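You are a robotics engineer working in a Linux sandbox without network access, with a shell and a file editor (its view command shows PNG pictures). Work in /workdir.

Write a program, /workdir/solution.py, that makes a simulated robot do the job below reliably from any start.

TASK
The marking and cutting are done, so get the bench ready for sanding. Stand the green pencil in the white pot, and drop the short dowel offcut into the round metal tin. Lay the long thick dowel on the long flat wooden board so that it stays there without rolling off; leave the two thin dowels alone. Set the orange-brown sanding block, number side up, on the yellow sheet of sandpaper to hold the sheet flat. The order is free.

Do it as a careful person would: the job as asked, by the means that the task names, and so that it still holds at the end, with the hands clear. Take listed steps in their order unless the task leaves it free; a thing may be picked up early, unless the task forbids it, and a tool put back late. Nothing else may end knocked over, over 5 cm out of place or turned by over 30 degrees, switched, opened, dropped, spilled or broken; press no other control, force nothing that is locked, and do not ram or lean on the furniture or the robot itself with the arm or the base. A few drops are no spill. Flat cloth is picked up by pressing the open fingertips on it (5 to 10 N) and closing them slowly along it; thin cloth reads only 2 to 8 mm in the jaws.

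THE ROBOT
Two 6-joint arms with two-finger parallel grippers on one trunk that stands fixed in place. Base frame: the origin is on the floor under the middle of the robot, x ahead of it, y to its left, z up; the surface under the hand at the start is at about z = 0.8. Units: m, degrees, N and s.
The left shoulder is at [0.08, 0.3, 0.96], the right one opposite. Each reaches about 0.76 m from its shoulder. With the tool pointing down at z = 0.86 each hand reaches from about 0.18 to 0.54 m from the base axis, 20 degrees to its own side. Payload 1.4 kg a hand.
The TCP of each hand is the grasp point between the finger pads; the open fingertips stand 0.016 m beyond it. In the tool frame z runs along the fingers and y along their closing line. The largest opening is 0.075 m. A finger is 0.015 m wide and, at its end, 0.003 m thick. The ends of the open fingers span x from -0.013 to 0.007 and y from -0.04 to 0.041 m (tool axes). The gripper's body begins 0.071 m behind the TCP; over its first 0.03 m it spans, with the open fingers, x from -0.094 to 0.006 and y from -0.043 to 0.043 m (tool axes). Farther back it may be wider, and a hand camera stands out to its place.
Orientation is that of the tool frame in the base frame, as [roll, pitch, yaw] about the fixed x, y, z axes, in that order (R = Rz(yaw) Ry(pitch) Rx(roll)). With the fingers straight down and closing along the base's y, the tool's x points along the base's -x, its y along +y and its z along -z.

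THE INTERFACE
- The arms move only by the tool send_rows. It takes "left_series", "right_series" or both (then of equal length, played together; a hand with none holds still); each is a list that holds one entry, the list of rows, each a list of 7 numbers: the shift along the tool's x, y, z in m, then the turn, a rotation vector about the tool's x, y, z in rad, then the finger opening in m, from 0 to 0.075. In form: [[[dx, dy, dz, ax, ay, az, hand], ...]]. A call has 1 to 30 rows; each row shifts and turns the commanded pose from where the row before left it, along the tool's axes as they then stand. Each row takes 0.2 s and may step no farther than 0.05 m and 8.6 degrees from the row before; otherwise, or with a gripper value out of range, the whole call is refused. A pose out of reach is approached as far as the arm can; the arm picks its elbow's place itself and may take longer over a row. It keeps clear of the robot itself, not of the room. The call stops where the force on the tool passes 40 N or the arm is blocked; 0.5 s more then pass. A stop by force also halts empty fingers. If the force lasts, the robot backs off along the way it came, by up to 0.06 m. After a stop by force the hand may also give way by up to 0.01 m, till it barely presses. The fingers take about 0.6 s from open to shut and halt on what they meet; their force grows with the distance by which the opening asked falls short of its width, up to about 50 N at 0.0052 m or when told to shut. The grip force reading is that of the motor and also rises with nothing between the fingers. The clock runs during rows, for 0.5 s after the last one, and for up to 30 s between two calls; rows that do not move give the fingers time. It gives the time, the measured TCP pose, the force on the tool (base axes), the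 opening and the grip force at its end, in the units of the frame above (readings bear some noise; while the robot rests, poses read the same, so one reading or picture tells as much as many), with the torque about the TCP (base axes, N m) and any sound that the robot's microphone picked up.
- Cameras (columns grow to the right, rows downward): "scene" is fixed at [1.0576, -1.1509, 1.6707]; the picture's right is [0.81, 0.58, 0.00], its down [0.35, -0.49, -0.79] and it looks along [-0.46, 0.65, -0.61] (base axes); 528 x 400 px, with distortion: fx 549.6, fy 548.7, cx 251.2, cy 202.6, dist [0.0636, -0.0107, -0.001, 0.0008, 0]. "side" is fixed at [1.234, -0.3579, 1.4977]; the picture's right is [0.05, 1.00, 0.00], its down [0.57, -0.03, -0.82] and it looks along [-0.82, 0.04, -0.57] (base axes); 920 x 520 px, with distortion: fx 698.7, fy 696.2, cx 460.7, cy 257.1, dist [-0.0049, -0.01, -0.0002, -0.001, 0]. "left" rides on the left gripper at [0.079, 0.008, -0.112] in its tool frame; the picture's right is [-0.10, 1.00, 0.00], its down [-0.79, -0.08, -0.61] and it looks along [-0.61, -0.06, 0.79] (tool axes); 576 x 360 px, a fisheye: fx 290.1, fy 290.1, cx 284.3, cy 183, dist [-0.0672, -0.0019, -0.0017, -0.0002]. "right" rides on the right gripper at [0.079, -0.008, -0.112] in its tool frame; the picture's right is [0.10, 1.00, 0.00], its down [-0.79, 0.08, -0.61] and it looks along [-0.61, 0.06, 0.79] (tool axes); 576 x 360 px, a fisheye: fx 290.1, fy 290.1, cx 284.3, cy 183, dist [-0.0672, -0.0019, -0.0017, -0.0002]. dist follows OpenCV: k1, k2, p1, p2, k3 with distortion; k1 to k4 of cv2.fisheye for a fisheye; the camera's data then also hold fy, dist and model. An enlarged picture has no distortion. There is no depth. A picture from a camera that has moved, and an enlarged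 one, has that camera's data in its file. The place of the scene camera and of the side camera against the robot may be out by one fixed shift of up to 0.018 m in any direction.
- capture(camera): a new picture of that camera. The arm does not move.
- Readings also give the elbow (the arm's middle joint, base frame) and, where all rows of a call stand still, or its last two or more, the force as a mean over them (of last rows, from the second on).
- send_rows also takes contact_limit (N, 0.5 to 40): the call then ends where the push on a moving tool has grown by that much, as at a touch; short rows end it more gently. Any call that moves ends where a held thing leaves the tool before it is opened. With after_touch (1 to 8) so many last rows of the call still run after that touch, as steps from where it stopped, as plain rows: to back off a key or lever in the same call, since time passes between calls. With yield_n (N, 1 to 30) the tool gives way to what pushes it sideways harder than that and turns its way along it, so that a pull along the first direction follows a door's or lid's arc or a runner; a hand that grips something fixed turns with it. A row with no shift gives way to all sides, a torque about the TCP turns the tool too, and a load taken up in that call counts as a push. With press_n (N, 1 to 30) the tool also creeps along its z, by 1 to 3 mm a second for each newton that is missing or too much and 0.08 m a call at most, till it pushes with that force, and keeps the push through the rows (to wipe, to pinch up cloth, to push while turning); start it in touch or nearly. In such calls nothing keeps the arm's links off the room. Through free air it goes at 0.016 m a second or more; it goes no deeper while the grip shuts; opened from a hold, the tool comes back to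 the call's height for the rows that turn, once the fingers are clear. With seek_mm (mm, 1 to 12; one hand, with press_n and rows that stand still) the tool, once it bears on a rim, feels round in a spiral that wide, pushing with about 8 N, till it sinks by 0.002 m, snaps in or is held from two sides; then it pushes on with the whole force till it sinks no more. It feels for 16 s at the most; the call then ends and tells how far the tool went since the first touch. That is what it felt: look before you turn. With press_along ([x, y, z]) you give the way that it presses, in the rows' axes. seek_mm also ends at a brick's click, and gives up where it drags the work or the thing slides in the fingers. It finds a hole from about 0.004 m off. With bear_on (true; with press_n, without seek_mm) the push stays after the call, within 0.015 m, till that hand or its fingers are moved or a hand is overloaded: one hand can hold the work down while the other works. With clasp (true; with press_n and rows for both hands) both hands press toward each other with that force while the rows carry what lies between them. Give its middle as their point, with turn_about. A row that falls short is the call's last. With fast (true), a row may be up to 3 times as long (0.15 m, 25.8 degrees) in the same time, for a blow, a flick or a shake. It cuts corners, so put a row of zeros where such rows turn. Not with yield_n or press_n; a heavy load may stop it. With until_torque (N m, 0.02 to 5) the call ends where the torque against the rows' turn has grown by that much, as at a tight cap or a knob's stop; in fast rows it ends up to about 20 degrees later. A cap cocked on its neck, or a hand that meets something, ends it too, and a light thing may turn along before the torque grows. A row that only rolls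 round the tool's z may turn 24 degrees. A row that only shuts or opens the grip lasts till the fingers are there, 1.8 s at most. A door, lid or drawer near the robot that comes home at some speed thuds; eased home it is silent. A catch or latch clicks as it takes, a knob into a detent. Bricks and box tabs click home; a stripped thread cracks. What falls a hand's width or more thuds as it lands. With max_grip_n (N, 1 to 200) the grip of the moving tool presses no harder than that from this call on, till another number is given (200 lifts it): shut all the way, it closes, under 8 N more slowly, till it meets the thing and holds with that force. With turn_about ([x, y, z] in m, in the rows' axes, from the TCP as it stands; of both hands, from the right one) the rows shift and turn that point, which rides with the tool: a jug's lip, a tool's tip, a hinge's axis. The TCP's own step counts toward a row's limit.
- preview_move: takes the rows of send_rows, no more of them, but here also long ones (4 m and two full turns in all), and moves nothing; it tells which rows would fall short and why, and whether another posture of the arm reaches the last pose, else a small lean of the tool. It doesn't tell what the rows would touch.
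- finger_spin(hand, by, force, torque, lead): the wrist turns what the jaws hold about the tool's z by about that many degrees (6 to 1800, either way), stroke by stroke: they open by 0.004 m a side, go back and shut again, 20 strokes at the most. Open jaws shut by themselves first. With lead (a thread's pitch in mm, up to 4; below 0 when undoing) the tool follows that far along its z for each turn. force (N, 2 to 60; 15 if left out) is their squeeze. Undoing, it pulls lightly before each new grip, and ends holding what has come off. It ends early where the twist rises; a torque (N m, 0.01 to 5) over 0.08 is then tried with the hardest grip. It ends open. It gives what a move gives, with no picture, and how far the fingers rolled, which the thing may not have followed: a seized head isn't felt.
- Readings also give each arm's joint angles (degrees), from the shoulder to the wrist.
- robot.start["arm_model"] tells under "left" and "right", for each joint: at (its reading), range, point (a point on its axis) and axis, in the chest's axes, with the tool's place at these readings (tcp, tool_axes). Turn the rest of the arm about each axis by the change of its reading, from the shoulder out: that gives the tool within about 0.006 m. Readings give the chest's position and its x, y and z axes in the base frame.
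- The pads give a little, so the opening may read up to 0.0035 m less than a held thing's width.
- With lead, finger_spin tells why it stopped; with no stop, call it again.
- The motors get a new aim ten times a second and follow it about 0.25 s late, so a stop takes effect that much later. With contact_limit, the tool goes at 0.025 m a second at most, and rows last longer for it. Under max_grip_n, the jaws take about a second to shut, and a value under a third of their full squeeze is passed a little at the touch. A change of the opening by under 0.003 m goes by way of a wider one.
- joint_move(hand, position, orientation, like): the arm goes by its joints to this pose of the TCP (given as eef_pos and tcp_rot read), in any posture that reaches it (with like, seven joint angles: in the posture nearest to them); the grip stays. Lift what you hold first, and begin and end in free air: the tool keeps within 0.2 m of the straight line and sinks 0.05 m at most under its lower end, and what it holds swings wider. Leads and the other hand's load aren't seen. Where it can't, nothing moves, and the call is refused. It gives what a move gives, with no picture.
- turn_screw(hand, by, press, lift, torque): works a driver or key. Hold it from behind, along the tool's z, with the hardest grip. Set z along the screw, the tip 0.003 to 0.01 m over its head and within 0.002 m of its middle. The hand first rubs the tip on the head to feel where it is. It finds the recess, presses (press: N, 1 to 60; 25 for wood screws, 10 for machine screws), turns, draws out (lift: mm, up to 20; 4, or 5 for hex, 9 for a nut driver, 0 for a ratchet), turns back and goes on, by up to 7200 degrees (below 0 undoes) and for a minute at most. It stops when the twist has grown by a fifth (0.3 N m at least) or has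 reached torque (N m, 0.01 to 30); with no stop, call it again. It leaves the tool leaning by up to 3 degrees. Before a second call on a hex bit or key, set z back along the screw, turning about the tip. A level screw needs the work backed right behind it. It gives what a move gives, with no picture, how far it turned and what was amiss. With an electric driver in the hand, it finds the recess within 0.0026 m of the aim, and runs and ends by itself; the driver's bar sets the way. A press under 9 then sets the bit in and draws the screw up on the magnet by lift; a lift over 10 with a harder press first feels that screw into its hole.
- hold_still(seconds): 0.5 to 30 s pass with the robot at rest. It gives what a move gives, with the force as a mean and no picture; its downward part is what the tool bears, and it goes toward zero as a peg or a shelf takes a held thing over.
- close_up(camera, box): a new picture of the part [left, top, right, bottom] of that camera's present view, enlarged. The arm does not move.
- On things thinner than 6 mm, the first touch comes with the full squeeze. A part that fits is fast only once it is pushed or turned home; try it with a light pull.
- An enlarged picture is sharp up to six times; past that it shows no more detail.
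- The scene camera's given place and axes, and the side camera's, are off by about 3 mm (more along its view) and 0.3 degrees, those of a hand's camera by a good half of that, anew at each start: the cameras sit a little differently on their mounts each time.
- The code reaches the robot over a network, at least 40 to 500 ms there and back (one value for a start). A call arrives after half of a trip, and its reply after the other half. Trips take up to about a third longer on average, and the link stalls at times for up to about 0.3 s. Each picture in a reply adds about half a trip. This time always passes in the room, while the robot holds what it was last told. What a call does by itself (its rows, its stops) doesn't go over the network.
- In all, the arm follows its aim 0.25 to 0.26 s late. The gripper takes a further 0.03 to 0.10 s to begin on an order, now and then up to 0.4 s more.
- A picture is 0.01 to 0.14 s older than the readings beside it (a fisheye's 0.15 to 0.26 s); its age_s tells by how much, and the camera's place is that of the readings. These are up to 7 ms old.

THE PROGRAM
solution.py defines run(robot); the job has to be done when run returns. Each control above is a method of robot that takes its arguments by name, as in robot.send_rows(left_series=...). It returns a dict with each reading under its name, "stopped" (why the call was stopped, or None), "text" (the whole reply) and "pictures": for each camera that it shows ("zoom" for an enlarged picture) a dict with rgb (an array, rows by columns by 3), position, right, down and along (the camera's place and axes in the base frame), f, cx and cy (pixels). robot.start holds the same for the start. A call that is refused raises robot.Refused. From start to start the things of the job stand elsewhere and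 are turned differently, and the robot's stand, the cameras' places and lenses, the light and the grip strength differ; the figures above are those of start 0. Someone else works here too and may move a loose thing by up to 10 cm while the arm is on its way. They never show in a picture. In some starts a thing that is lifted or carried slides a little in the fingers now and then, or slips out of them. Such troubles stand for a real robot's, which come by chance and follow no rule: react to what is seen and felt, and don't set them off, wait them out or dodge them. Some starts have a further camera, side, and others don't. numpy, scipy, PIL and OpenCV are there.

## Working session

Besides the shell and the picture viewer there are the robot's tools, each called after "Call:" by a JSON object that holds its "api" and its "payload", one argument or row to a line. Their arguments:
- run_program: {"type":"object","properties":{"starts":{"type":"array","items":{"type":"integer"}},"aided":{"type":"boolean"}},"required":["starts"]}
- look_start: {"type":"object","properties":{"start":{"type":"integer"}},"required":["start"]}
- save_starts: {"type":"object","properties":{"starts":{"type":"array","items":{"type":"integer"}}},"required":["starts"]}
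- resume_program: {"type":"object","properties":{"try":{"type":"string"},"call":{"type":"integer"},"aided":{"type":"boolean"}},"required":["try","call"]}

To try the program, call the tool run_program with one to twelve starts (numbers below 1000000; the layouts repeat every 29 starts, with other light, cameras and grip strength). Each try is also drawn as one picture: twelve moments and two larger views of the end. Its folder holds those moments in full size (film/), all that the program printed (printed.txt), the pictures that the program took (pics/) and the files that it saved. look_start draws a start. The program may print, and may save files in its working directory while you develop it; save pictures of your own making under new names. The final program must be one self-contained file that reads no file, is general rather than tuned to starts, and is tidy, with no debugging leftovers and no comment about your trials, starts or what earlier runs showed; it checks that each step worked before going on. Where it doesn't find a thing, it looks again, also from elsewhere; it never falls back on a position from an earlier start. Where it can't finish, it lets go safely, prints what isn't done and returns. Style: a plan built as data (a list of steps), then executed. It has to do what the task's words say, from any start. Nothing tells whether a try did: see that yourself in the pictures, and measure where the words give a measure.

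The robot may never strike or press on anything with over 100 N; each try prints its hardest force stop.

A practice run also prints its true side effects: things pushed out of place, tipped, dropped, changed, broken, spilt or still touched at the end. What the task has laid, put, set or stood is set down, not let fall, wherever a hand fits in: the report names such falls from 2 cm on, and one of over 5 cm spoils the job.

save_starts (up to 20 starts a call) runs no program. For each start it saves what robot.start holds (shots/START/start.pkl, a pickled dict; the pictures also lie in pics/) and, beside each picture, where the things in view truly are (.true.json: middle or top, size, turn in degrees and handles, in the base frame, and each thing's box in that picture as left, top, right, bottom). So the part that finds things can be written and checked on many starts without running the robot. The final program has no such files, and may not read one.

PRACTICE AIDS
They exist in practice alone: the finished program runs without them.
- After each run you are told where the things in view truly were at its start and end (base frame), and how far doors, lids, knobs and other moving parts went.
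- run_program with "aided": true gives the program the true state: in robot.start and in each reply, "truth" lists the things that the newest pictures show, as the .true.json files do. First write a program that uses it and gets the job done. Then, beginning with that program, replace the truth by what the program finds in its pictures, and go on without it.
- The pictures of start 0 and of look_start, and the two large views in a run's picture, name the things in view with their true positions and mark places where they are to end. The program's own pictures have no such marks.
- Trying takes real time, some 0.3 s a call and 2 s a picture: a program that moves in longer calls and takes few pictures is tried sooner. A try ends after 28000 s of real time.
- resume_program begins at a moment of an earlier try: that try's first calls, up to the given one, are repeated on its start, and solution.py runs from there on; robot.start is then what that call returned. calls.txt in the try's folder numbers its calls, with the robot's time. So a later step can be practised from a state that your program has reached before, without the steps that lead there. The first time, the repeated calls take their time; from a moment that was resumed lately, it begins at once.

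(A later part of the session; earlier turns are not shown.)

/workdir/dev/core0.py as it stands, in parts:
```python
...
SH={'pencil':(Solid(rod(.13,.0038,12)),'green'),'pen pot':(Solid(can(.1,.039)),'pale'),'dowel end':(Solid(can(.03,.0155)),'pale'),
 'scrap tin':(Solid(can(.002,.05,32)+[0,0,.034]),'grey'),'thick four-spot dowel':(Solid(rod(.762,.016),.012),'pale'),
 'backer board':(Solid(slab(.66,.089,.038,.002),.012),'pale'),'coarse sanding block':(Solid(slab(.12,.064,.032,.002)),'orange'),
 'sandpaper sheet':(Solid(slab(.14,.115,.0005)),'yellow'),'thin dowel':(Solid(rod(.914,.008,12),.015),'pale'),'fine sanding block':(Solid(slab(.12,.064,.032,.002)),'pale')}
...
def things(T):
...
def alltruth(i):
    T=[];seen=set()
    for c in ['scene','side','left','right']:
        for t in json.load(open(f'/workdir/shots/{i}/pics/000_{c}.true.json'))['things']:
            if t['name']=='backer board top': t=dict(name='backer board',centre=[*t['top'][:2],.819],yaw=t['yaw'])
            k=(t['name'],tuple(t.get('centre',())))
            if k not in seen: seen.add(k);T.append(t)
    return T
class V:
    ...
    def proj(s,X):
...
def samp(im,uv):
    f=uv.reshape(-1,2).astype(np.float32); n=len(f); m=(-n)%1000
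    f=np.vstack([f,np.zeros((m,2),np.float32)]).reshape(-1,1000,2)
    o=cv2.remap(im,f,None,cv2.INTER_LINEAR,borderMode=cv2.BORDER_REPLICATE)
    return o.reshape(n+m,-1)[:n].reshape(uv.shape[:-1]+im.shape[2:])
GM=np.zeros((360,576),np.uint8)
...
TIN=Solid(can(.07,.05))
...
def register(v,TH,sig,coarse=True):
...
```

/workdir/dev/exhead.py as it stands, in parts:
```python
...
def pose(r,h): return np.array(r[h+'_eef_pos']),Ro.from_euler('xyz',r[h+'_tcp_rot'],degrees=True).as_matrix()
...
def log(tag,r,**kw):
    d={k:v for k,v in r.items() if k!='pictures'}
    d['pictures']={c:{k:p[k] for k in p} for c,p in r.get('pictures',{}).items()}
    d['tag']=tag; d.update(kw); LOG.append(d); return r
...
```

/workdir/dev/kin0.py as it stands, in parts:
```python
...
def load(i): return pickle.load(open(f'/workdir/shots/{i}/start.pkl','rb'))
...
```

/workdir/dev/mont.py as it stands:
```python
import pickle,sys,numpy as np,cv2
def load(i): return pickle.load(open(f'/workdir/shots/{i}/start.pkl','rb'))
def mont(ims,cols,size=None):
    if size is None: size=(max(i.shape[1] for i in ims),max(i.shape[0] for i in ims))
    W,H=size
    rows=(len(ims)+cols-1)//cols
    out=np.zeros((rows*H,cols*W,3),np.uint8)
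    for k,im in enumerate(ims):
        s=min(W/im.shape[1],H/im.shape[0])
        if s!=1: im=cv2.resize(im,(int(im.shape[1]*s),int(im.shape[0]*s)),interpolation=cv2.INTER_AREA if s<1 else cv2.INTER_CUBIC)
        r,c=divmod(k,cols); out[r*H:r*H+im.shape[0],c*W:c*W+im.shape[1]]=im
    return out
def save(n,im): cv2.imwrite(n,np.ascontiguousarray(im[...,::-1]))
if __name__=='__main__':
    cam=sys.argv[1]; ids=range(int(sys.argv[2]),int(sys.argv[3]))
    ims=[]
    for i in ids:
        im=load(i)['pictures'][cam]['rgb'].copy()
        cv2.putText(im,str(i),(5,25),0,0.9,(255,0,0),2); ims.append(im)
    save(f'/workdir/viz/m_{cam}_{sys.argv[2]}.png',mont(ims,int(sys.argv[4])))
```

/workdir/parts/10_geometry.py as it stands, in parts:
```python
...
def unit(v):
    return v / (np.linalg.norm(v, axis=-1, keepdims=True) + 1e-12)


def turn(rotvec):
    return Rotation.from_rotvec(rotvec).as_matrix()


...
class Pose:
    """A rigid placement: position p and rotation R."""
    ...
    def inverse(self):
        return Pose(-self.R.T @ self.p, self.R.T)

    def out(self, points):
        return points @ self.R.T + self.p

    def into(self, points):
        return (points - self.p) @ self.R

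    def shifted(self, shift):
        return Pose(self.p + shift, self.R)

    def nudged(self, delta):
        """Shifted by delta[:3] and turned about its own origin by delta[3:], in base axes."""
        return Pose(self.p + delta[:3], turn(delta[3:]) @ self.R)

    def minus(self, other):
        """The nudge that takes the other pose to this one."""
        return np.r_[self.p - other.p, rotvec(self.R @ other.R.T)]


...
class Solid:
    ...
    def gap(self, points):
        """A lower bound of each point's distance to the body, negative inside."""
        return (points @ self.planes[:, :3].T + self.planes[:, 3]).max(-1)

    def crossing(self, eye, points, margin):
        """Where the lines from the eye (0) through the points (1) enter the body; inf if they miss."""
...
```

View /workdir/viz/a.png

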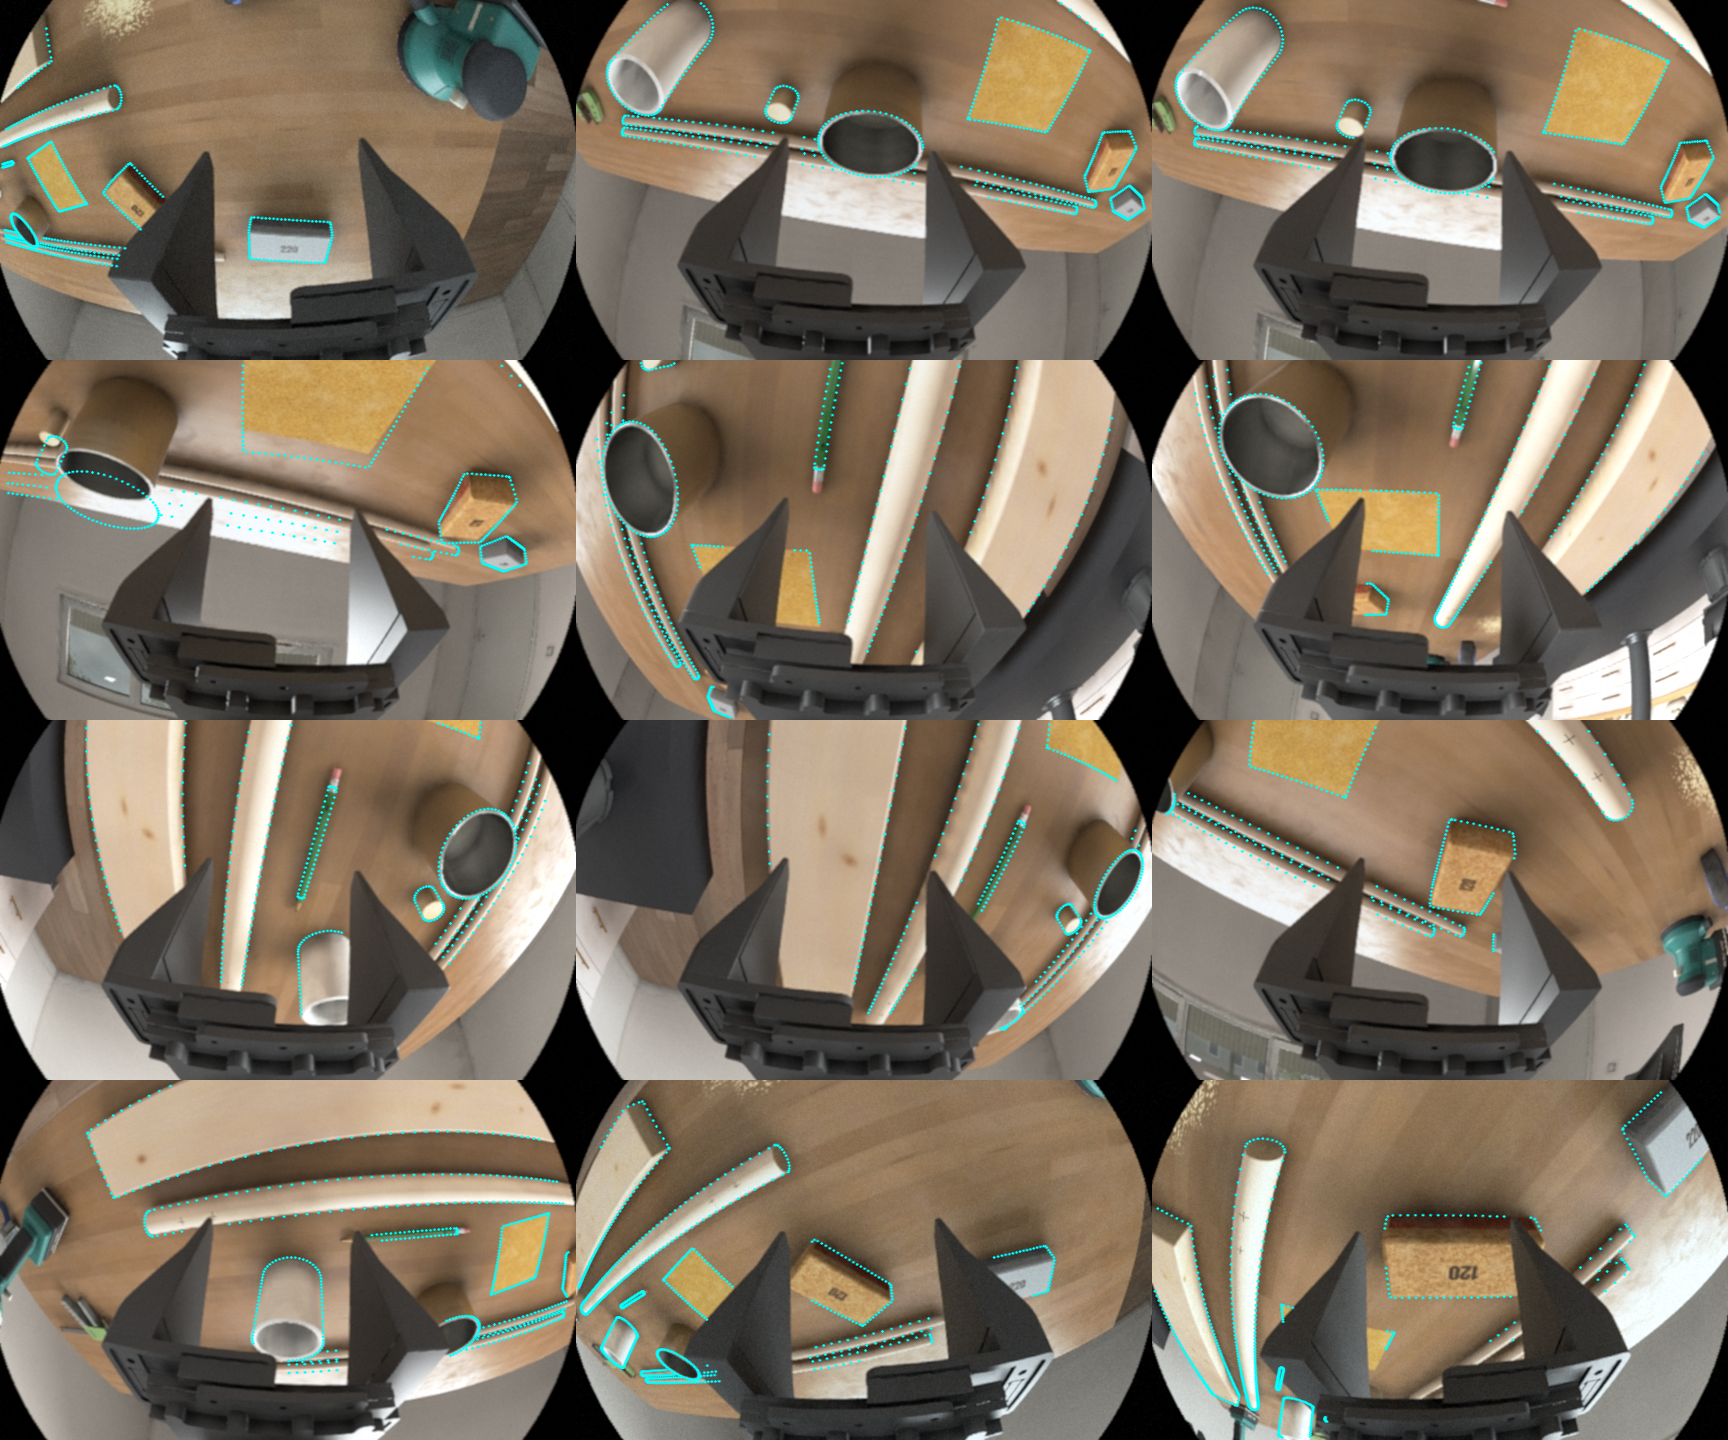

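```bash
cd /workdir/dev; cat > err1.py <<'E'
from core0 import *
np.set_printoptions(precision=1,suppress=True,linewidth=200)
res=pickle.load(open('err0.pkl','rb'))
def fk(m,q):
    T=Pose();P=[];A=[]
    for k in (0,1,3,4,5,6):
        a=unit(np.array(m['axis'][k]));p=np.array(m['point'][k])+[0,0,.96]
        P.append(T.out(p));A.append(T.R@a)
        Q=turn(a*np.radians(q[k]-m['at'][k])); T=T@Pose(p-Q@p,Q)
    return T@Pose(np.array(m['tcp'])+[0,0,.96],np.array(m['tool_axes']).T),np.array(P),np.array(A)
for i in (0,4,12,18,9):
  for h in('right','left'):
    D=[r for r in res if r['i']==i and r['h']==h and r['q']>.45]
    if not D: continue
    m=load(i)['arm_model'][h]; As=[];Ws=[];bs=[]
    for r in D:
        T,P,A=fk(m,r['j']); c=r['view'].pose0.p
        J=np.c_[np.cross(A,c-P),A].T
        masses=[(P[1]+P[2])/2,(P[2]+P[3])/2,P[3],P[4],T.out(np.array([-.04,0,-.1]))]; ms=[1.4,1.0,.4,.4,.7]
        tau=np.array([sum(mm*np.cross(x-P[k],[0,0,-9.8])@A[k] for n,(x,mm) in enumerate(zip(masses,ms)) if n>=[0,0,1,2,3,4][k]) for k in range(6)])
        Jt=np.zeros((6,6));Jt[:3,:3]=T.R;Jt[3:,3:]=T.R
        As.append(np.c_[J,Jt,J[:,1:5]*tau[1:5]]); bs.append(r['d'])
        C=r['cov']+np.diag(np.r_[[.001]*3,[.003]*3]**2); Ws.append(np.linalg.inv(np.linalg.cholesky(C))); r['tau']=tau;r['T']=T
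    sig=np.r_[[.04]*6,[.006]*3,[.01]*3,[.005,.005,.01,.01]]
    A=np.vstack([w@a for w,a in zip(Ws,As)]+[np.diag(1/sig)]);b=np.concatenate([w@x for w,x in zip(Ws,bs)]+[0*sig])
    x=np.linalg.lstsq(A,b,rcond=None)[0]
    E=np.array([bb-a@x for a,bb in zip(As,bs)]); E[:,:3]+=np.cross(E[:,3:],np.array([r['tcp']-r['view'].pose0.p for r in D]))
    print(i,h,len(D),'q',np.degrees(x[:6]),'tool',x[6:9]*1e3,np.degrees(x[9:12]),'sag',np.degrees(x[12:])*10)
    print('    raw tcp rms',np.sqrt((np.array([r['dt'] for r in D])**2).mean(0))*1e3,'max',abs(np.array([r['dt'] for r in D])).max(0)*1e3,'resid',np.sqrt((E**2).mean(0))*np.r_[[1e3]*3,[57.3]*3],'max',abs(E).max(0)*np.r_[[1e3]*3,[57.3]*3], 'fk-read',np.max([abs(r['T'].p-r['tcp']).max() for r in D]).round(4))
E
python3 err1.py; grep -h STOP ../runs/004*/printed.txt; python3 - <<'E'
import pickle,numpy as np
L=pickle.load(open('../runs/004_start12/log.pkl','rb'))
for l in L:
    if l['tag']=='move' and l['hand']=='left': print(l['cmd'][0],l['left_eef_pos'],l['left_tcp_rot'],l['left_joint angles'],[k for k in l if k not in L[0] and 'mean' not in k], l['text'][-200:] if 'short' in l['text'] else '')
E
```

```text
0 right 13 q [ 1.1 -2.1  1.1 -1.9  2.   0.1] tool [-0.9 -0.4 -5.2] [-0.   0.1  0. ] sag [ 0.9  2.1  1.8 -0.2]
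    raw tcp rms [2.2 2.7 4. ] max [4.8 4.2 5.7] resid [1.  1.4 0.5 0.2 0.2 0.2] max [2.2 3.1 0.8 0.4 0.3 0.4] fk-read 0.0005
4 right 18 q [ 0.3  0.8 -2.4  1.5  0.3 -2.7] tool [ 0.2  0.5 -0. ] [-0.1  0.2 -0.2] sag [-0.1  2.3  3.6  1.6]
    raw tcp rms [1.7 1.9 1.8] max [3.9 3.7 3.6] resid [0.9 1.2 0.5 0.2 0.1 0.2] max [2.3 3.1 1.1 0.4 0.4 0.3] fk-read 0.0006
4 left 8 q [-0.1  1.3 -2.6  1.6  0.2 -2.6] tool [ 0.4 -1.  -2.7] [-0.6 -0.   0.2] sag [ 0.4  0.3  8.4 -0.7]
    raw tcp rms [1.7 3.4 3.5] max [3.  8.1 7.7] resid [1.6 1.8 1.8 0.3 0.1 0.1] max [2.3 3.1 3.1 0.5 0.2 0.3] fk-read 0.0006
12 right 18 q [ 1.5 -3.7  2.9 -3.9  2.7 -3.2] tool [-0.7  0.8 -4.6] [ 0.2 -0.1 -0.2] sag [1.2 2.2 1.1 4.4]
    raw tcp rms [3.1 3.6 4.6] max [6.3 7.3 7.5] resid [1.7 2.5 1.6 0.2 0.3 0.2] max [5.3 7.8 5.  0.4 0.6 0.3] fk-read 0.0006
12 left 8 q [-1.2  2.1 -1.2  4.7  0.3  0.7] tool [-1.2 -3.1  8. ] [ 1.  -0.  -0.1] sag [ 1.4 -7.7 31.1  0.6]
    raw tcp rms [ 5.9  7.8 14.5] max [13.3 14.7 28.7] resid [2.2 2.3 7.5 0.4 1.  0.3] max [ 3.7  3.8 12.3  1.   1.8  0.5] fk-read 0.0007
18 right 18 q [-0.2  4.2 -6.6  6.1 -1.5 -3.6] tool [ 0.9 -2.8  6.1] [-0.2 -0.2 -0.2] sag [-0.7  1.8 10.2 -5.2]
    raw tcp rms [3.1 6.2 5.7] max [ 6.1 13.5 12. ] resid [2.6 4.5 3.6 0.3 0.6 0.2] max [ 5.1 10.9 13.3  0.8  2.6  0.6] fk-read 0.0005
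18 left 8 q [-0.3  0.1 -0.3  0.3 -0.1 -0.3] tool [-3.8 -1.9  1.3] [-0.3 -0.1  0.1] sag [ 0.5  0.   0.1 -0. ]
    raw tcp rms [4.2 1.6 4.2] max [5.  3.7 6.6] resid [0.7 1.7 1.6 0.2 0.1 0.2] max [1.2 3.7 2.9 0.4 0.2 0.3] fk-read 0.0007
9 right 19 q [-0.9  3.6 -4.8  3.5 -2.2  2.1] tool [ 2.4 -0.  -0.1] [0.  0.2 0.2] sag [-1.2  2.9  2.3 -2. ]
    raw tcp rms [3.1 4.8 4.3] max [5.9 9.6 9.4] resid [1.8 3.1 1.2 0.3 0.2 0.1] max [5.2 6.7 3.2 0.7 0.4 0.4] fk-read 0.0007
9 left 8 q [-0.1 -0.8  0.2 -0.6 -0.5 -2.6] tool [ 1.4 -1.7 -2. ] [-0.4 -0.2  0.2] sag [ 0.7  0.3  2.8 -0.1]
    raw tcp rms [1.2 1.4 1.3] max [2.5 2.5 2.1] resid [1.  0.8 1.3 0.2 0.1 0.2] max [1.6 1.2 3.3 0.4 0.2 0.3] fk-read 0.0005
[0.3991 0.2974 1.0048] [0.3982, 0.2969, 1.0054] [-179.6, 0.8, 179.5] [0.3, 24.8, 0.0, 68.3, 86.1, 89.6, -0.2] ["left joints allow a turn about the tool's z of", 'cmd', 'hand'] 
[0.42 0.15 0.98] [0.4254, 0.1471, 0.9795] [-179.4, 2.9, 160.1] [22.2, 37.6, 0.0, 54.1, 85.4, 89.6, 2.4] ["left joints allow a turn about the tool's z of", 'cmd', 'hand'] 
[0.5  0.1  0.92] [0.4993, 0.101, 0.9261] [-179.9, 15.7, 155.5] [24.3, 45.5, 0.0, 52.6, 66.1, 89.8, -0.2] ["left joints allow a turn about the tool's z of", 'cmd', 'hand'] 
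[0.5 0.1 0.9] [0.5278, 0.0886, 0.9123] [174.4, 12.3, 124.6] [26.3, 61.8, 0.0, 25.7, 79.1, 89.0, -28.4] ['left hand out of reach, approached as far as the arm can', "left joints allow a turn about the tool's z of", 'cmd', 'hand'] ight_elbow: [0.1078, -0.3168, 1.2221]
left joints allow a turn about the tool's z of: [90.0, 0.0]
chest position: [0.0, -0.0001, 0.9599]
chest axes: [[1.0, 0.0, 0.0], [0.0, 1.0, 0.0], [0.0, 0.0, 1.0]]
[0.48 0.1  0.9 ] [0.4815, 0.0933, 0.9037] [-174.5, 0.8, -135.5] [20.7, 46.4, 0.0, 57.0, 71.3, 88.4, 65.2] ["left joints allow a turn about the tool's z of", 'cmd', 'hand'] 
[ 0.5  -0.08  0.92] [0.53, -0.0304, 0.9456] [-170.9, 29.2, 176.2] [35.1, 61.7, 0.0, 21.3, 67.2, 96.6, 27.1] ['left hand out of reach, approached as far as the arm can', "left joints allow a turn about the tool's z of", 'cmd', 'hand'] ght_elbow: [0.1078, -0.3168, 1.2221]
left joints allow a turn about the tool's z of: [0.0, -10.0]
chest position: [0.0, -0.0001, 0.9599]
chest axes: [[1.0, 0.0, 0.0], [0.0, 1.0, 0.0], [0.0, 0.0, 1.0]]
[0.42 0.15 0.98] [0.3429, 0.13, 0.9838] [-175.0, -4.2, -169.0] [23.4, 20.9, 0.0, 79.9, 79.9, 83.5, 34.6] ["left joints allow a turn about the tool's z of", 'cmd', 'hand'] 
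[0.35 0.3  1.05] [0.2497, 0.1989, 1.0318] [-176.1, -5.3, -155.1] [15.4, -4.1, 0.0, 97.9, 87.7, 83.6, 40.4] ['left hand out of reach, approached as far as the arm can', "left joints allow a turn about the tool's z of", 'cmd', 'hand'] t_elbow: [0.1078, -0.3168, 1.2221]
left joints allow a turn about the tool's z of: [120.0, -20.0]
chest position: [0.0, -0.0001, 0.9599]
chest axes: [[1.0, 0.0, 0.0], [0.0, 1.0, 0.0], [0.0, 0.0, 1.0]]
```

```bash
cd /workdir/dev; cat > err2.py <<'E'
from core0 import *
np.set_printoptions(precision=1,suppress=True,linewidth=200)
res=pickle.load(open('err0.pkl','rb'))
exec(open('err1.py').read().split('res=pickle')[1].split('\n',1)[1].split('for i in (0,4')[0])
from scipy.optimize import least_squares
IDX=[0,1,3,4,5,6]
for i in (0,4,12,18,9):
  for h in('right',):
    D=[r for r in res if r['i']==i and r['h']==h]
    m=load(i)['arm_model'][h]; prev=np.array(m['at'])
    for r in D:
        r['sg']=np.clip((np.array(r['j'])-prev)[IDX]/1.0,-1,1); prev=np.array(r['j'])
        T,P,A=fk(m,r['j'])
        masses=[(P[1]+P[2])/2,(P[2]+P[3])/2,P[3],P[4],T.out(np.array([-.04,0,-.1]))]; ms=[1.4,1.0,.4,.4,.7]
        r['tau']=np.array([sum(mm*np.cross(x-P[k],[0,0,-9.8])@A[k] for n,(x,mm) in enumerate(zip(masses,ms)) if n>=[0,0,1,2,3,4][k]) for k in range(6)])
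        r['mount']=T.inverse()@r['view'].pose0
        r['W']=np.linalg.inv(np.linalg.cholesky(r['cov']+np.diag(np.r_[[.0005]*3,[.001]*3]**2)))
    D=[r for r in D if r['q']>.6]
    for name,use in (('off',[]),('sag',['tau']),('play',['sg']),('lin',['q']),('sag+play',['tau','sg']),('sag+lin',['tau','q']),('all',['tau','sg','q'])):
        def pred(x,r):
            dq=x[:6].copy()
            for n,u in enumerate(use):
                f=r[u]/5 if u=='tau' else r[u] if u=='sg' else np.radians(np.array(r['j'])[IDX]-[0,30,75,65,90,0])
                dq+=x[12+6*n:18+6*n]*f
            q=np.array(r['j']);q[IDX]+=np.degrees(dq)
            return fk(m,q)[0]@Pose().nudged(x[6:12])@r['mount']
        sig=np.r_[[.05]*6,[.003]*3,[.004]*3,[.03]*6*len(use)]
        s=least_squares(lambda x:np.concatenate([r['W']@r['view'].pose.minus(pred(x,r)) for r in D]+[x/sig]),0*sig,loss='soft_l1',x_scale=sig,max_nfev=15)
        E=np.array([(r['view'].pose@r['mount'].inverse()).minus(pred(s.x,r)@r['mount'].inverse()) for r in D])
        print(i,name.ljust(9),f'{s.cost:5.0f}',np.sqrt((E**2).mean(0))*np.r_[[1e3]*3,[57.3]*3],'q',np.degrees(s.x[:6]),'tool',s.x[6:9]*1e3,np.degrees(s.x[12:]) if name in('sag+play','all') else '')
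E
python3 err2.py
```

```text
0 off          62 [1.  1.5 1.  0.2 0.2 0.2] q [ 1.1 -1.   2.1 -2.   2.  -0. ] tool [-0.1 -0.4 -6.8] 
0 sag          47 [1.1 1.4 0.5 0.2 0.2 0.2] q [ 1.1 -2.1  0.5 -1.4  2.  -0. ] tool [-0.9 -0.5 -3.1] 
0 play         53 [1.  1.5 0.7 0.2 0.2 0.1] q [ 1.  -1.1  2.  -1.7  2.  -0. ] tool [-0.5 -0.2 -5. ] 
0 lin          49 [1.  1.3 0.6 0.2 0.2 0.2] q [ 1.1 -1.2  1.8 -1.4  2.  -0. ] tool [-0.6 -0.3 -3.4] 
0 sag+play     43 [1.1 1.3 0.5 0.2 0.2 0.1] q [ 1.1 -2.2  0.8 -1.6  2.   0. ] tool [-1.1 -0.5 -3.6] [ 0.   0.5  1.1  1.5  0.2 -0.  -0.1 -0.   0.   0.1 -0.  -0.1]
0 sag+lin      46 [1.1 1.3 0.5 0.2 0.1 0.2] q [ 1.1 -1.9  0.3 -1.6  2.   0. ] tool [-0.9 -0.5 -3.5] 
0 all          37 [1.2 1.  0.6 0.2 0.1 0.1] q [ 1.1 -1.7  0.7 -1.5  2.1  0. ] tool [-1.  -0.3 -3.1] [ 0.   0.2  1.1  1.6 -0.1 -0.  -0.1 -0.   0.1  0.1 -0.  -0.   0.5  0.3 -0.4  0.2  0.2 -0. ]
4 off          87 [1.  1.3 0.7 0.2 0.2 0.2] q [ 0.3  0.8 -0.9  1.1  0.3 -2.9] tool [ 1.   1.1 -2. ] 
4 sag          71 [0.8 1.3 0.5 0.2 0.1 0.2] q [ 0.3  1.  -2.9  1.3  0.3 -2.9] tool [ 0.5  1.2 -0.6] 
4 play         73 [0.9 1.1 0.7 0.2 0.2 0.1] q [ 0.3  0.8 -0.9  1.1  0.3 -2.9] tool [ 1.   1.3 -2. ] 
4 lin          69 [0.8 0.9 0.7 0.2 0.1 0.2] q [ 0.3  0.7 -1.3  1.6  0.3 -2.9] tool [0.8 1.1 0.3] 
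4 sag+play     58 [0.8 1.2 0.5 0.2 0.1 0.1] q [ 0.3  1.  -3.2  1.3  0.3 -3. ] tool [ 0.3  1.4 -0.7] [-0.  -0.1  2.1  0.7 -0.5 -0.  -0.1 -0.   0.  -0.  -0.1 -0.1]
4 sag+lin      63 [0.7 0.9 0.4 0.2 0.1 0.2] q [ 0.3 -0.2 -2.8  1.6  0.3 -2.9] tool [0.6 1.3 0.3] 
4 all          56 [0.7 1.  0.4 0.2 0.1 0.2] q [ 0.3 -0.2 -2.8  1.4  0.3 -3. ] tool [ 0.4  1.3 -0.4] [ 0.   0.5  1.6  0.5 -0.  -0.  -0.1 -0.   0.   0.  -0.1 -0.1 -0.1 -0.8  0.2 -0.2  0.   0. ]
12 off         155 [1.8 2.7 2.3 0.2 0.1 0.2] q [ 1.5 -2.5  4.1 -4.2  2.6 -3.6] tool [ 0.2  0.7 -6.3] 
12 sag         130 [1.7 2.6 1.7 0.2 0.3 0.2] q [ 1.4 -3.7  2.3 -3.9  2.6 -3.6] tool [-0.5  0.8 -4.6] 
12 play        158 [1.3 3.  2.4 0.2 0.2 0.2] q [ 1.5 -2.6  4.  -4.   2.6 -3.5] tool [ 1.1  0.4 -4.6] 
12 lin         107 [1.2 2.  1.9 0.2 0.2 0.2] q [ 1.5 -2.7  3.9 -3.7  2.6 -3.6] tool [-0.1  0.6 -3.2] 
12 sag+play    129 [1.6 2.6 1.8 0.2 0.3 0.2] q [ 1.4 -3.7  2.4 -3.9  2.6 -3.6] tool [-0.5  0.6 -4.2] [ 0.   0.6  1.5 -0.2  1.3 -0.   0.  -0.  -0.   0.  -0.   0.1]
12 sag+lin     104 [1.3 2.  1.8 0.2 0.2 0.2] q [ 1.5 -2.9  2.  -3.6  2.6 -3.6] tool [-0.2  0.7 -2.8] 
12 all         110 [1.4 1.9 2.  0.2 0.3 0.2] q [ 1.5 -2.5  2.2 -3.   2.6 -3.6] tool [-0.   0.7  0.2] [ 0.  -0.2  1.   0.1  0.   0.  -0.  -0.  -0.  -0.  -0.  -0.   0.8  0.8 -0.4 -0.4 -0.4 -0.1]
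18 off         232 [2.3 4.9 2.3 0.3 0.2 0.2] q [-0.1  4.1 -5.2  5.5 -1.6 -3.8] tool [ 1.6 -1.7  0.5] 
18 sag         211 [2.  5.1 1.6 0.3 0.2 0.2] q [-0.1  5.7 -5.4  5.5 -1.7 -3.8] tool [ 1.1 -1.7 -0.4] 
18 play        222 [2.1 4.7 2.5 0.3 0.3 0.2] q [-0.4  3.6 -3.9  4.5 -1.7 -4. ] tool [-0.9 -0.9 -1.4] 
18 lin         155 [1.3 3.  1.3 0.3 0.2 0.3] q [-0.1  4.3 -6.1  6.3 -1.6 -3.8] tool [ 1.4 -1.7  1.7] 
18 sag+play    169 [1.5 4.3 1.5 0.3 0.2 0.2] q [-0.4  5.8 -7.5  5.8 -1.6 -4. ] tool [ 1.1 -0.4  0.4] [ 0.  -0.8  1.7  1.6 -1.1 -0.  -0.4 -0.  -0.  -0.1 -0.1 -0.3]
18 sag+lin     153 [1.2 3.  1.2 0.3 0.2 0.3] q [-0.1  3.4 -7.1  6.2 -1.6 -3.8] tool [ 1.3 -1.7  1. ] 
18 all         144 [1.1 3.3 1.6 0.3 0.2 0.3] q [-0.3  2.8 -5.6  5.9 -1.6 -3.9] tool [ 1.  -0.7  0.3] [-0.   0.8 -0.2  0.6 -0.  -0.  -0.2 -0.1 -0.  -0.1 -0.1 -0.2 -0.9 -2.1  0.2 -0.3  0.5  0.1]
9 off         181 [1.9 3.2 2.  0.3 0.1 0.1] q [-0.8  2.5 -3.3  3.4 -2.3  2.3] tool [ 3.2 -0.7  0.1] 
9 sag         150 [1.8 3.2 1.  0.3 0.2 0.1] q [-0.8  4.1 -5.7  3.6 -2.3  2.3] tool [ 3.  -0.7  0.6] 
9 play        154 [1.6 3.  1.9 0.3 0.2 0.1] q [-0.9  2.6 -3.5  3.5 -2.3  2.3] tool [ 3.1 -0.2  0.4] 
9 lin         131 [1.3 2.2 1.2 0.3 0.2 0.2] q [-0.8  2.5 -3.3  3.4 -2.3  2.4] tool [ 2.9 -0.7 -0.5] 
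9 sag+play    137 [1.5 3.  1.2 0.3 0.2 0.1] q [-0.9  4.  -5.1  3.5 -2.3  2.2] tool [ 2.8 -0.2  0.1] [-0.  -0.8  1.6  0.7 -3.1  0.  -0.2 -0.1 -0.1 -0.2 -0.1 -0.1]
9 sag+lin     126 [1.  2.1 1.1 0.3 0.2 0.3] q [-0.8  1.6 -4.8  3.3 -2.3  2.4] tool [ 2.6 -0.6 -0.8] 
9 all         118 [0.9 2.2 1.2 0.3 0.2 0.2] q [-0.9  1.2 -5.3  3.3 -2.3  2.3] tool [ 2.7 -0.3 -0.8] [ 0.   0.7  1.9  0.5 -0.2  0.  -0.1 -0.1 -0.  -0.1 -0.1 -0.1 -0.7 -1.7  0.5  0.1  0.6  0.1]
```

```bash
cd /workdir/dev; sed -e "s/for name,use in .*/for name,use in (('off',[]),('sag',['tau']),('sag+play',['tau','sg'])):/" -e "s/return fk(m,q)\[0\]@/return Pose([.06,-.3,.96]).nudged(x[-6:])@Pose([-.06,.3,-.96])@fk(m,q)[0]@/" -e "s/\[.03\]\*6\*len(use)\]/[.03]*6*len(use),[.03]*3,[.03]*3]/" -e "s/np.degrees(s.x\[12:\]) if name in('sag+play','all') else ''/np.degrees(s.x[12:-6]),'base',s.x[-6:-3]*1e3,np.degrees(s.x[-3:])/" err2.py > err3.py; python3 err3.py
```

```text
0 off          40 [0.5 1.1 0.3 0.1 0.2 0.2] q [ 0.5  1.  -0.1 -0.8  2.2 -0.4] tool [-0.4  0.3 -6.5] [] base [-4.5  3.6 -3.1] [ 0.2 -0.9  0.2]
0 sag          34 [0.6 1.1 0.4 0.1 0.2 0.2] q [ 0.6 -0.  -1.2 -0.8  2.2 -0.3] tool [-0.7  0.1 -3.5] [ 0.   0.2  1.4  0.9  0.5 -0. ] base [-3.7  3.1 -1.4] [ 0.1 -0.7  0.2]
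0 sag+play     25 [0.7 0.9 0.5 0.1 0.2 0.1] q [ 0.6  0.8 -2.1 -0.5  2.1 -0.3] tool [-0.8  0.2 -3.1] [ 0.   0.2  1.3  1.1  0.2 -0.  -0.1 -0.   0.   0.  -0.1 -0.1] base [-6.1  2.7 -1. ] [ 0.  -0.9  0.2]
4 off          69 [0.6 0.8 0.9 0.2 0.2 0.2] q [ 0.2  0.5  0.1  0.8  0.3 -3. ] tool [ 0.7  1.1 -3.5] [] base [ 3.3  0.9 -2. ] [-0.  -0.5  0.1]
4 sag          50 [0.5 0.6 0.7 0.1 0.2 0.2] q [ 0.1  0.4 -1.6  0.8  0.3 -3.1] tool [ 0.5  1.3 -0.2] [ 0.   0.   1.7  1.7  2.1 -0. ] base [3.6 0.9 1.1] [-0.  -0.5  0. ]
4 sag+play     42 [0.5 0.7 0.6 0.1 0.2 0.1] q [ 0.1  0.7 -2.2  1.   0.3 -3.1] tool [ 0.2  1.4 -0.6] [-0.   0.   2.   1.5  1.1 -0.  -0.1 -0.   0.  -0.  -0.1 -0. ] base [2.7 1.1 0. ] [-0.  -0.6  0. ]
12 off          61 [0.6 1.1 0.6 0.2 0.2 0.2] q [ 0.9  0.5 -0.  -2.8  2.8 -3.9] tool [ 0.4  0.8 -4.5] [] base [-12.2   3.5  -0.3] [ 0.2 -0.4  0.3]
12 sag          52 [0.6 0.9 0.6 0.2 0.2 0.2] q [ 0.8  0.1 -1.1 -2.8  2.7 -3.9] tool [ 0.1  0.8 -1.9] [ 0.   0.1  1.3  0.9  1.8 -0. ] base [-11.8   3.5   2.1] [ 0.1 -0.4  0.3]
12 sag+play     45 [0.6 0.7 0.6 0.2 0.2 0.2] q [ 0.8  0.5 -1.4 -2.8  2.7 -3.9] tool [ 0.1  1.  -2. ] [ 0.   0.   1.4  0.9  1.5 -0.  -0.1 -0.  -0.  -0.  -0.  -0.1] base [-12.5   3.6   2. ] [ 0.1 -0.4  0.3]
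18 off          72 [0.5 1.3 0.9 0.2 0.2 0.2] q [-0.1  0.1  0.3  4.6 -1.8 -3.8] tool [ 1.3 -1.7 -1.5] [] base [19.1 -0.8 -5.9] [-0.2 -0.4 -0. ]
18 sag          56 [0.4 1.1 0.8 0.2 0.1 0.2] q [-0.1  0.2 -1.3  4.5 -1.7 -3.8] tool [ 0.9 -1.6  0.6] [ 0.   0.1  1.5  1.9  1.  -0. ] base [18.8 -0.5 -3.4] [-0.2 -0.5 -0. ]
18 sag+play     45 [0.5 0.9 0.8 0.2 0.1 0.1] q [-0.1 -0.1 -1.1  4.6 -1.8 -3.8] tool [ 1.1 -1.5 -0.4] [-0.   0.1  1.3  1.2  0.2 -0.  -0.1 -0.  -0.  -0.  -0.  -0. ] base [19.  -1.1 -5.3] [-0.2 -0.3 -0. ]
9 off          70 [0.5 1.2 1.  0.2 0.2 0.1] q [-0.4  0.4  0.5  2.6 -2.2  2.5] tool [ 2.2 -0.5 -3.9] [] base [12.7 -2.5 -6.1] [ 0.  -0.8 -0.2]
9 sag          56 [0.5 1.  0.8 0.1 0.2 0.1] q [-0.4  0.5 -1.6  2.5 -2.3  2.5] tool [ 2.  -0.4 -1. ] [-0.  -0.   2.1  0.4  1.9  0. ] base [12.8 -2.7 -3. ] [-0.  -0.9 -0.2]
9 sag+play     47 [0.5 1.  0.8 0.1 0.2 0.1] q [-0.5  0.9 -2.1  2.7 -2.3  2.5] tool [ 1.9 -0.3 -1.4] [ 0.  -0.1  2.2  0.3  1.   0.  -0.1 -0.   0.  -0.  -0.1 -0. ] base [11.8 -2.6 -3.6] [-0.  -1.  -0.2]
```

```bash
cd /workdir/dev; cat > col0.py <<'E'
from core0 import *
np.set_printoptions(precision=2,suppress=True,linewidth=200)
data={};fits={}
def collect(v,TH,tag):
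    R=np.stack(np.meshgrid(np.arange(.3,.9,.004),np.arange(-.75,.25,.004),[.8]),-1).reshape(-1,3)
    def vis(X,own):
        uv,ok=v.proj(X)
        for m,Q in TH:
            if Q is not own:
                S2=SH[m][0] if m!='scrap tin' else TIN
                ok&=S2.crossing(Q.into(v.pose.p),Q.into(X),.003)>(1 if own else 1.5)
        if v.fish: ok&=samp(np.ascontiguousarray(GM if v.hand=='right' else GM[:,::-1]),uv)==0
        return samp(v.rel,uv[ok]) if ok.any() else np.zeros((0,3))
    data.setdefault((tag,'table'),[]).append(vis(R[np.random.choice(len(R),600)],None))
    for n,P in TH:
        S=SH[n][0]; lo,hi=S.corners.min(0),S.corners.max(0); c=(lo+hi)/2
        X=c+(np.random.uniform(lo,hi,(300,3))-c)*.7; X=X[S.gap(X)<0]
        data.setdefault((tag,n),[]).append(vis(P.out(X),P))
for i in range(40):
    s=load(i);TH=things(alltruth(i));o=f'{i} '
    for c in('scene','side'):
        v=V(s['pictures'][c]); v.pose=v.pose0=v.pose.shifted([0,0,-.008]); q=register(v,TH,np.r_[[.008]*3,[.005]*3]); d=v.pose.minus(v.pose0)+[0,0,-.008,0,0,0]
        o+=f'{q:.2f} {np.round(d[:3]*1e3)} {np.degrees(d[3:])} tab {v.table} | '; fits[i,c]=v.pose
        if abs(s['right_eef_pos'][1])>.5: collect(v,TH,'fix')
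    if i<10 or i>33: print(o)
for r in pickle.load(open('err0.pkl','rb')):
    if r['q']>.6: collect(r['view'],things(alltruth(r['i'])),'hand')
pickle.dump((data,{k:(p.p,p.R) for k,p in fits.items()}),open('col0.pkl','wb'))
names=['table','pencil','pen pot','dowel end','scrap tin','thick four-spot dowel','backer board','coarse sanding block','sandpaper sheet','fine sanding block']
ims=[]
for tag in('fix','hand'):
  for n in names:
    c=np.log(np.maximum(np.vstack(data[tag,n]),.02)); f=np.c_[c[:,1],c[:,1]-c[:,0],c[:,2]-c[:,1]]
    print(tag,n[:12].ljust(12),'L',np.percentile(f[:,0],[5,25,50,75,95]),'g-r',np.percentile(f[:,1],[5,25,50,75,95]),'b-g',np.percentile(f[:,2],[5,25,50,75,95]))
E
python3 col0.py
```

```text
0 0.81 [  4.  -7. -12.] [-0.24 -0.26  0.22] tab [125. 102.  77.] | 0.80 [  0.  -3. -12.] [ 0.04 -0.18  0.01] tab [145. 106.  76.] | 
1 0.87 [ 1.  2. -9.] [-0.02 -0.04 -0.08] tab [137. 111.  86.] | 0.88 [  3.   1. -13.] [-0.03  0.05 -0.02] tab [147. 115.  84.] | 
2 0.87 [  0.   2. -15.] [-0.03  0.03  0.14] tab [162. 123.  91.] | 0.68 [-3. -1. -9.] [ 0.08  0.01 -0.07] tab [160. 121.  89.] | 
3 0.86 [ -0.   8. -15.] [ 0.31 -0.25  0.14] tab [147. 113.  79.] | 0.82 [-1.  2. -8.] [-0.09 -0.01 -0.13] tab [150. 116.  83.] | 
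4 0.91 [ -2.   5. -16.] [ 0.15 -0.25 -0.02] tab [143. 112.  83.] | 0.78 [  5.   7. -15.] [-0.09  0.02 -0.  ] tab [155. 120.  91.] | 
5 0.87 [  3.  -5. -15.] [ 0.05 -0.04  0.  ] tab [140. 109.  80.] | 0.86 [  4.  -2. -14.] [-0.07  0.03 -0.01] tab [143. 110.  78.] | 
6 0.89 [  7.   2. -11.] [ 0.2  -0.06  0.09] tab [163. 134. 102.] | 0.90 [ 2.  0. -9.] [-0.04  0.01 -0.05] tab [140. 113.  86.] | 
7 0.85 [  5.  -3. -11.] [ 0.04 -0.08 -0.04] tab [118.  89.  63.] | 0.90 [  1.  -4. -15.] [0.01 0.15 0.07] tab [146. 116.  85.] | 
8 0.90 [ 3.  2. -9.] [0.03 0.05 0.04] tab [140. 114.  87.] | 0.85 [ 5. -0. -9.] [-0.18  0.09 -0.19] tab [148. 115.  84.] | 
9 0.84 [ -2.  -2. -16.] [0.13 0.07 0.15] tab [142. 109.  82.] | 0.81 [  1.  -4. -11.] [ 0.07  0.   -0.17] tab [148. 115.  84.] | 
34 0.87 [ -0.  -2. -15.] [-0.15 -0.05 -0.14] tab [142. 114.  89.] | 0.90 [  4.  -1. -15.] [-0.03  0.17  0.08] tab [153. 127.  99.] | 
35 0.84 [ 4.  0. -9.] [ 0.03 -0.08 -0.28] tab [129. 102.  75.] | 0.90 [  7.   2. -14.] [ 0.1  -0.06 -0.02] tab [163. 130.  98.] | 
36 0.85 [  1.  -5. -10.] [ 0.05 -0.05 -0.17] tab [179. 137. 100.] | 0.88 [  2.  -2. -14.] [ 0.08  0.29 -0.03] tab [134. 103.  75.] | 
37 0.88 [ 1. -0. -9.] [-0.21 -0.01  0.26] tab [137. 106.  83.] | 0.64 [ -3.  -2. -12.] [-0.07  0.2   0.06] tab [165. 132. 101.] | 
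38 0.81 [-2. -1. -9.] [ 0.02  0.17 -0.06] tab [110.  90.  68.] | 0.84 [ -3.   1. -12.] [ 0.19 -0.09 -0.07] tab [134. 108.  82.] | 
39 0.89 [  2.   5. -16.] [-0.08 -0.08 -0.18] tab [136. 107.  81.] | 0.87 [  3.   4. -10.] [ 0.03  0.23 -0.05] tab [154. 120.  91.] | 
fix table        L [-0.47 -0.13  0.01  0.09  0.47] g-r [-0.04 -0.01 -0.    0.01  0.15] b-g [-0.04 -0.01  0.01  0.03  0.18]
fix pencil       L [-0.32 -0.14 -0.02  0.08  0.25] g-r [0.29 0.4  0.48 0.55 0.65] b-g [-0.21 -0.16 -0.12 -0.08  0.06]
fix pen pot      L [-0.46 -0.07  0.38  0.7   0.79] g-r [0.13 0.2  0.22 0.23 0.25] b-g [0.18 0.23 0.26 0.28 0.31]
fix dowel end    L [-0.1   0.48  0.61  0.64  0.69] g-r [0.03 0.12 0.15 0.17 0.21] b-g [-0.05  0.04  0.09  0.12  0.15]
fix scrap tin    L [-0.74 -0.48 -0.33 -0.18  0.18] g-r [0.18 0.2  0.21 0.22 0.24] b-g [0.16 0.19 0.2  0.22 0.25]
fix thick four-s L [0.37 0.53 0.64 0.7  0.75] g-r [0.1  0.15 0.18 0.2  0.24] b-g [0.13 0.17 0.2  0.23 0.26]
fix backer board L [0.31 0.44 0.47 0.51 0.59] g-r [0.08 0.1  0.11 0.12 0.17] b-g [0.11 0.13 0.14 0.16 0.19]
fix coarse sandi L [-0.21  0.22  0.28  0.32  0.38] g-r [-0.08 -0.04 -0.03 -0.01  0.02] b-g [-0.19 -0.14 -0.12 -0.1  -0.07]
fix sandpaper sh L [0.28 0.31 0.34 0.36 0.4 ] g-r [-0.03 -0.01 -0.    0.01  0.05] b-g [-0.36 -0.34 -0.32 -0.28 -0.22]
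fix fine sanding L [-0.1   0.36  0.4   0.42  0.47] g-r [0.21 0.24 0.25 0.26 0.27] b-g [0.26 0.29 0.3  0.31 0.32]
hand table        L [-0.44 -0.11  0.04  0.16  0.63] g-r [-0.04 -0.02 -0.    0.02  0.18] b-g [-0.05 -0.01  0.02  0.06  0.25]
hand pencil       L [-0.5  -0.23 -0.09  0.03  0.19] g-r [0.25 0.37 0.53 0.63 0.75] b-g [-0.34 -0.19 -0.12 -0.06  0.01]
hand pen pot      L [0.16 0.3  0.37 0.44 0.65] g-r [0.11 0.13 0.14 0.17 0.21] b-g [0.15 0.18 0.2  0.22 0.27]
hand dowel end    L [-0.27 -0.07  0.14  0.62  0.72] g-r [-0.    0.02  0.06  0.14  0.18] b-g [-0.08 -0.03  0.02  0.09  0.16]
hand scrap tin    L [-1.05 -0.84 -0.7  -0.52 -0.14] g-r [0.16 0.19 0.2  0.21 0.24] b-g [0.14 0.17 0.19 0.21 0.24]
hand thick four-s L [0.25 0.36 0.48 0.65 0.77] g-r [0.06 0.09 0.12 0.16 0.21] b-g [0.1  0.12 0.15 0.19 0.23]
hand backer board L [0.33 0.43 0.47 0.54 0.64] g-r [0.06 0.08 0.09 0.1  0.13] b-g [0.08 0.11 0.13 0.14 0.17]
hand coarse sandi L [-0.34  0.12  0.24  0.3   0.37] g-r [-0.11 -0.06 -0.04 -0.02  0.  ] b-g [-0.21 -0.14 -0.12 -0.1  -0.06]
hand sandpaper sh L [0.22 0.27 0.3  0.34 0.39] g-r [-0.04 -0.03 -0.02 -0.    0.02] b-g [-0.36 -0.33 -0.31 -0.28 -0.21]
hand fine sanding L [-0.32 -0.04  0.33  0.43  0.52] g-r [0.18 0.21 0.23 0.24 0.26] b-g [0.25 0.27 0.29 0.3  0.31]
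```

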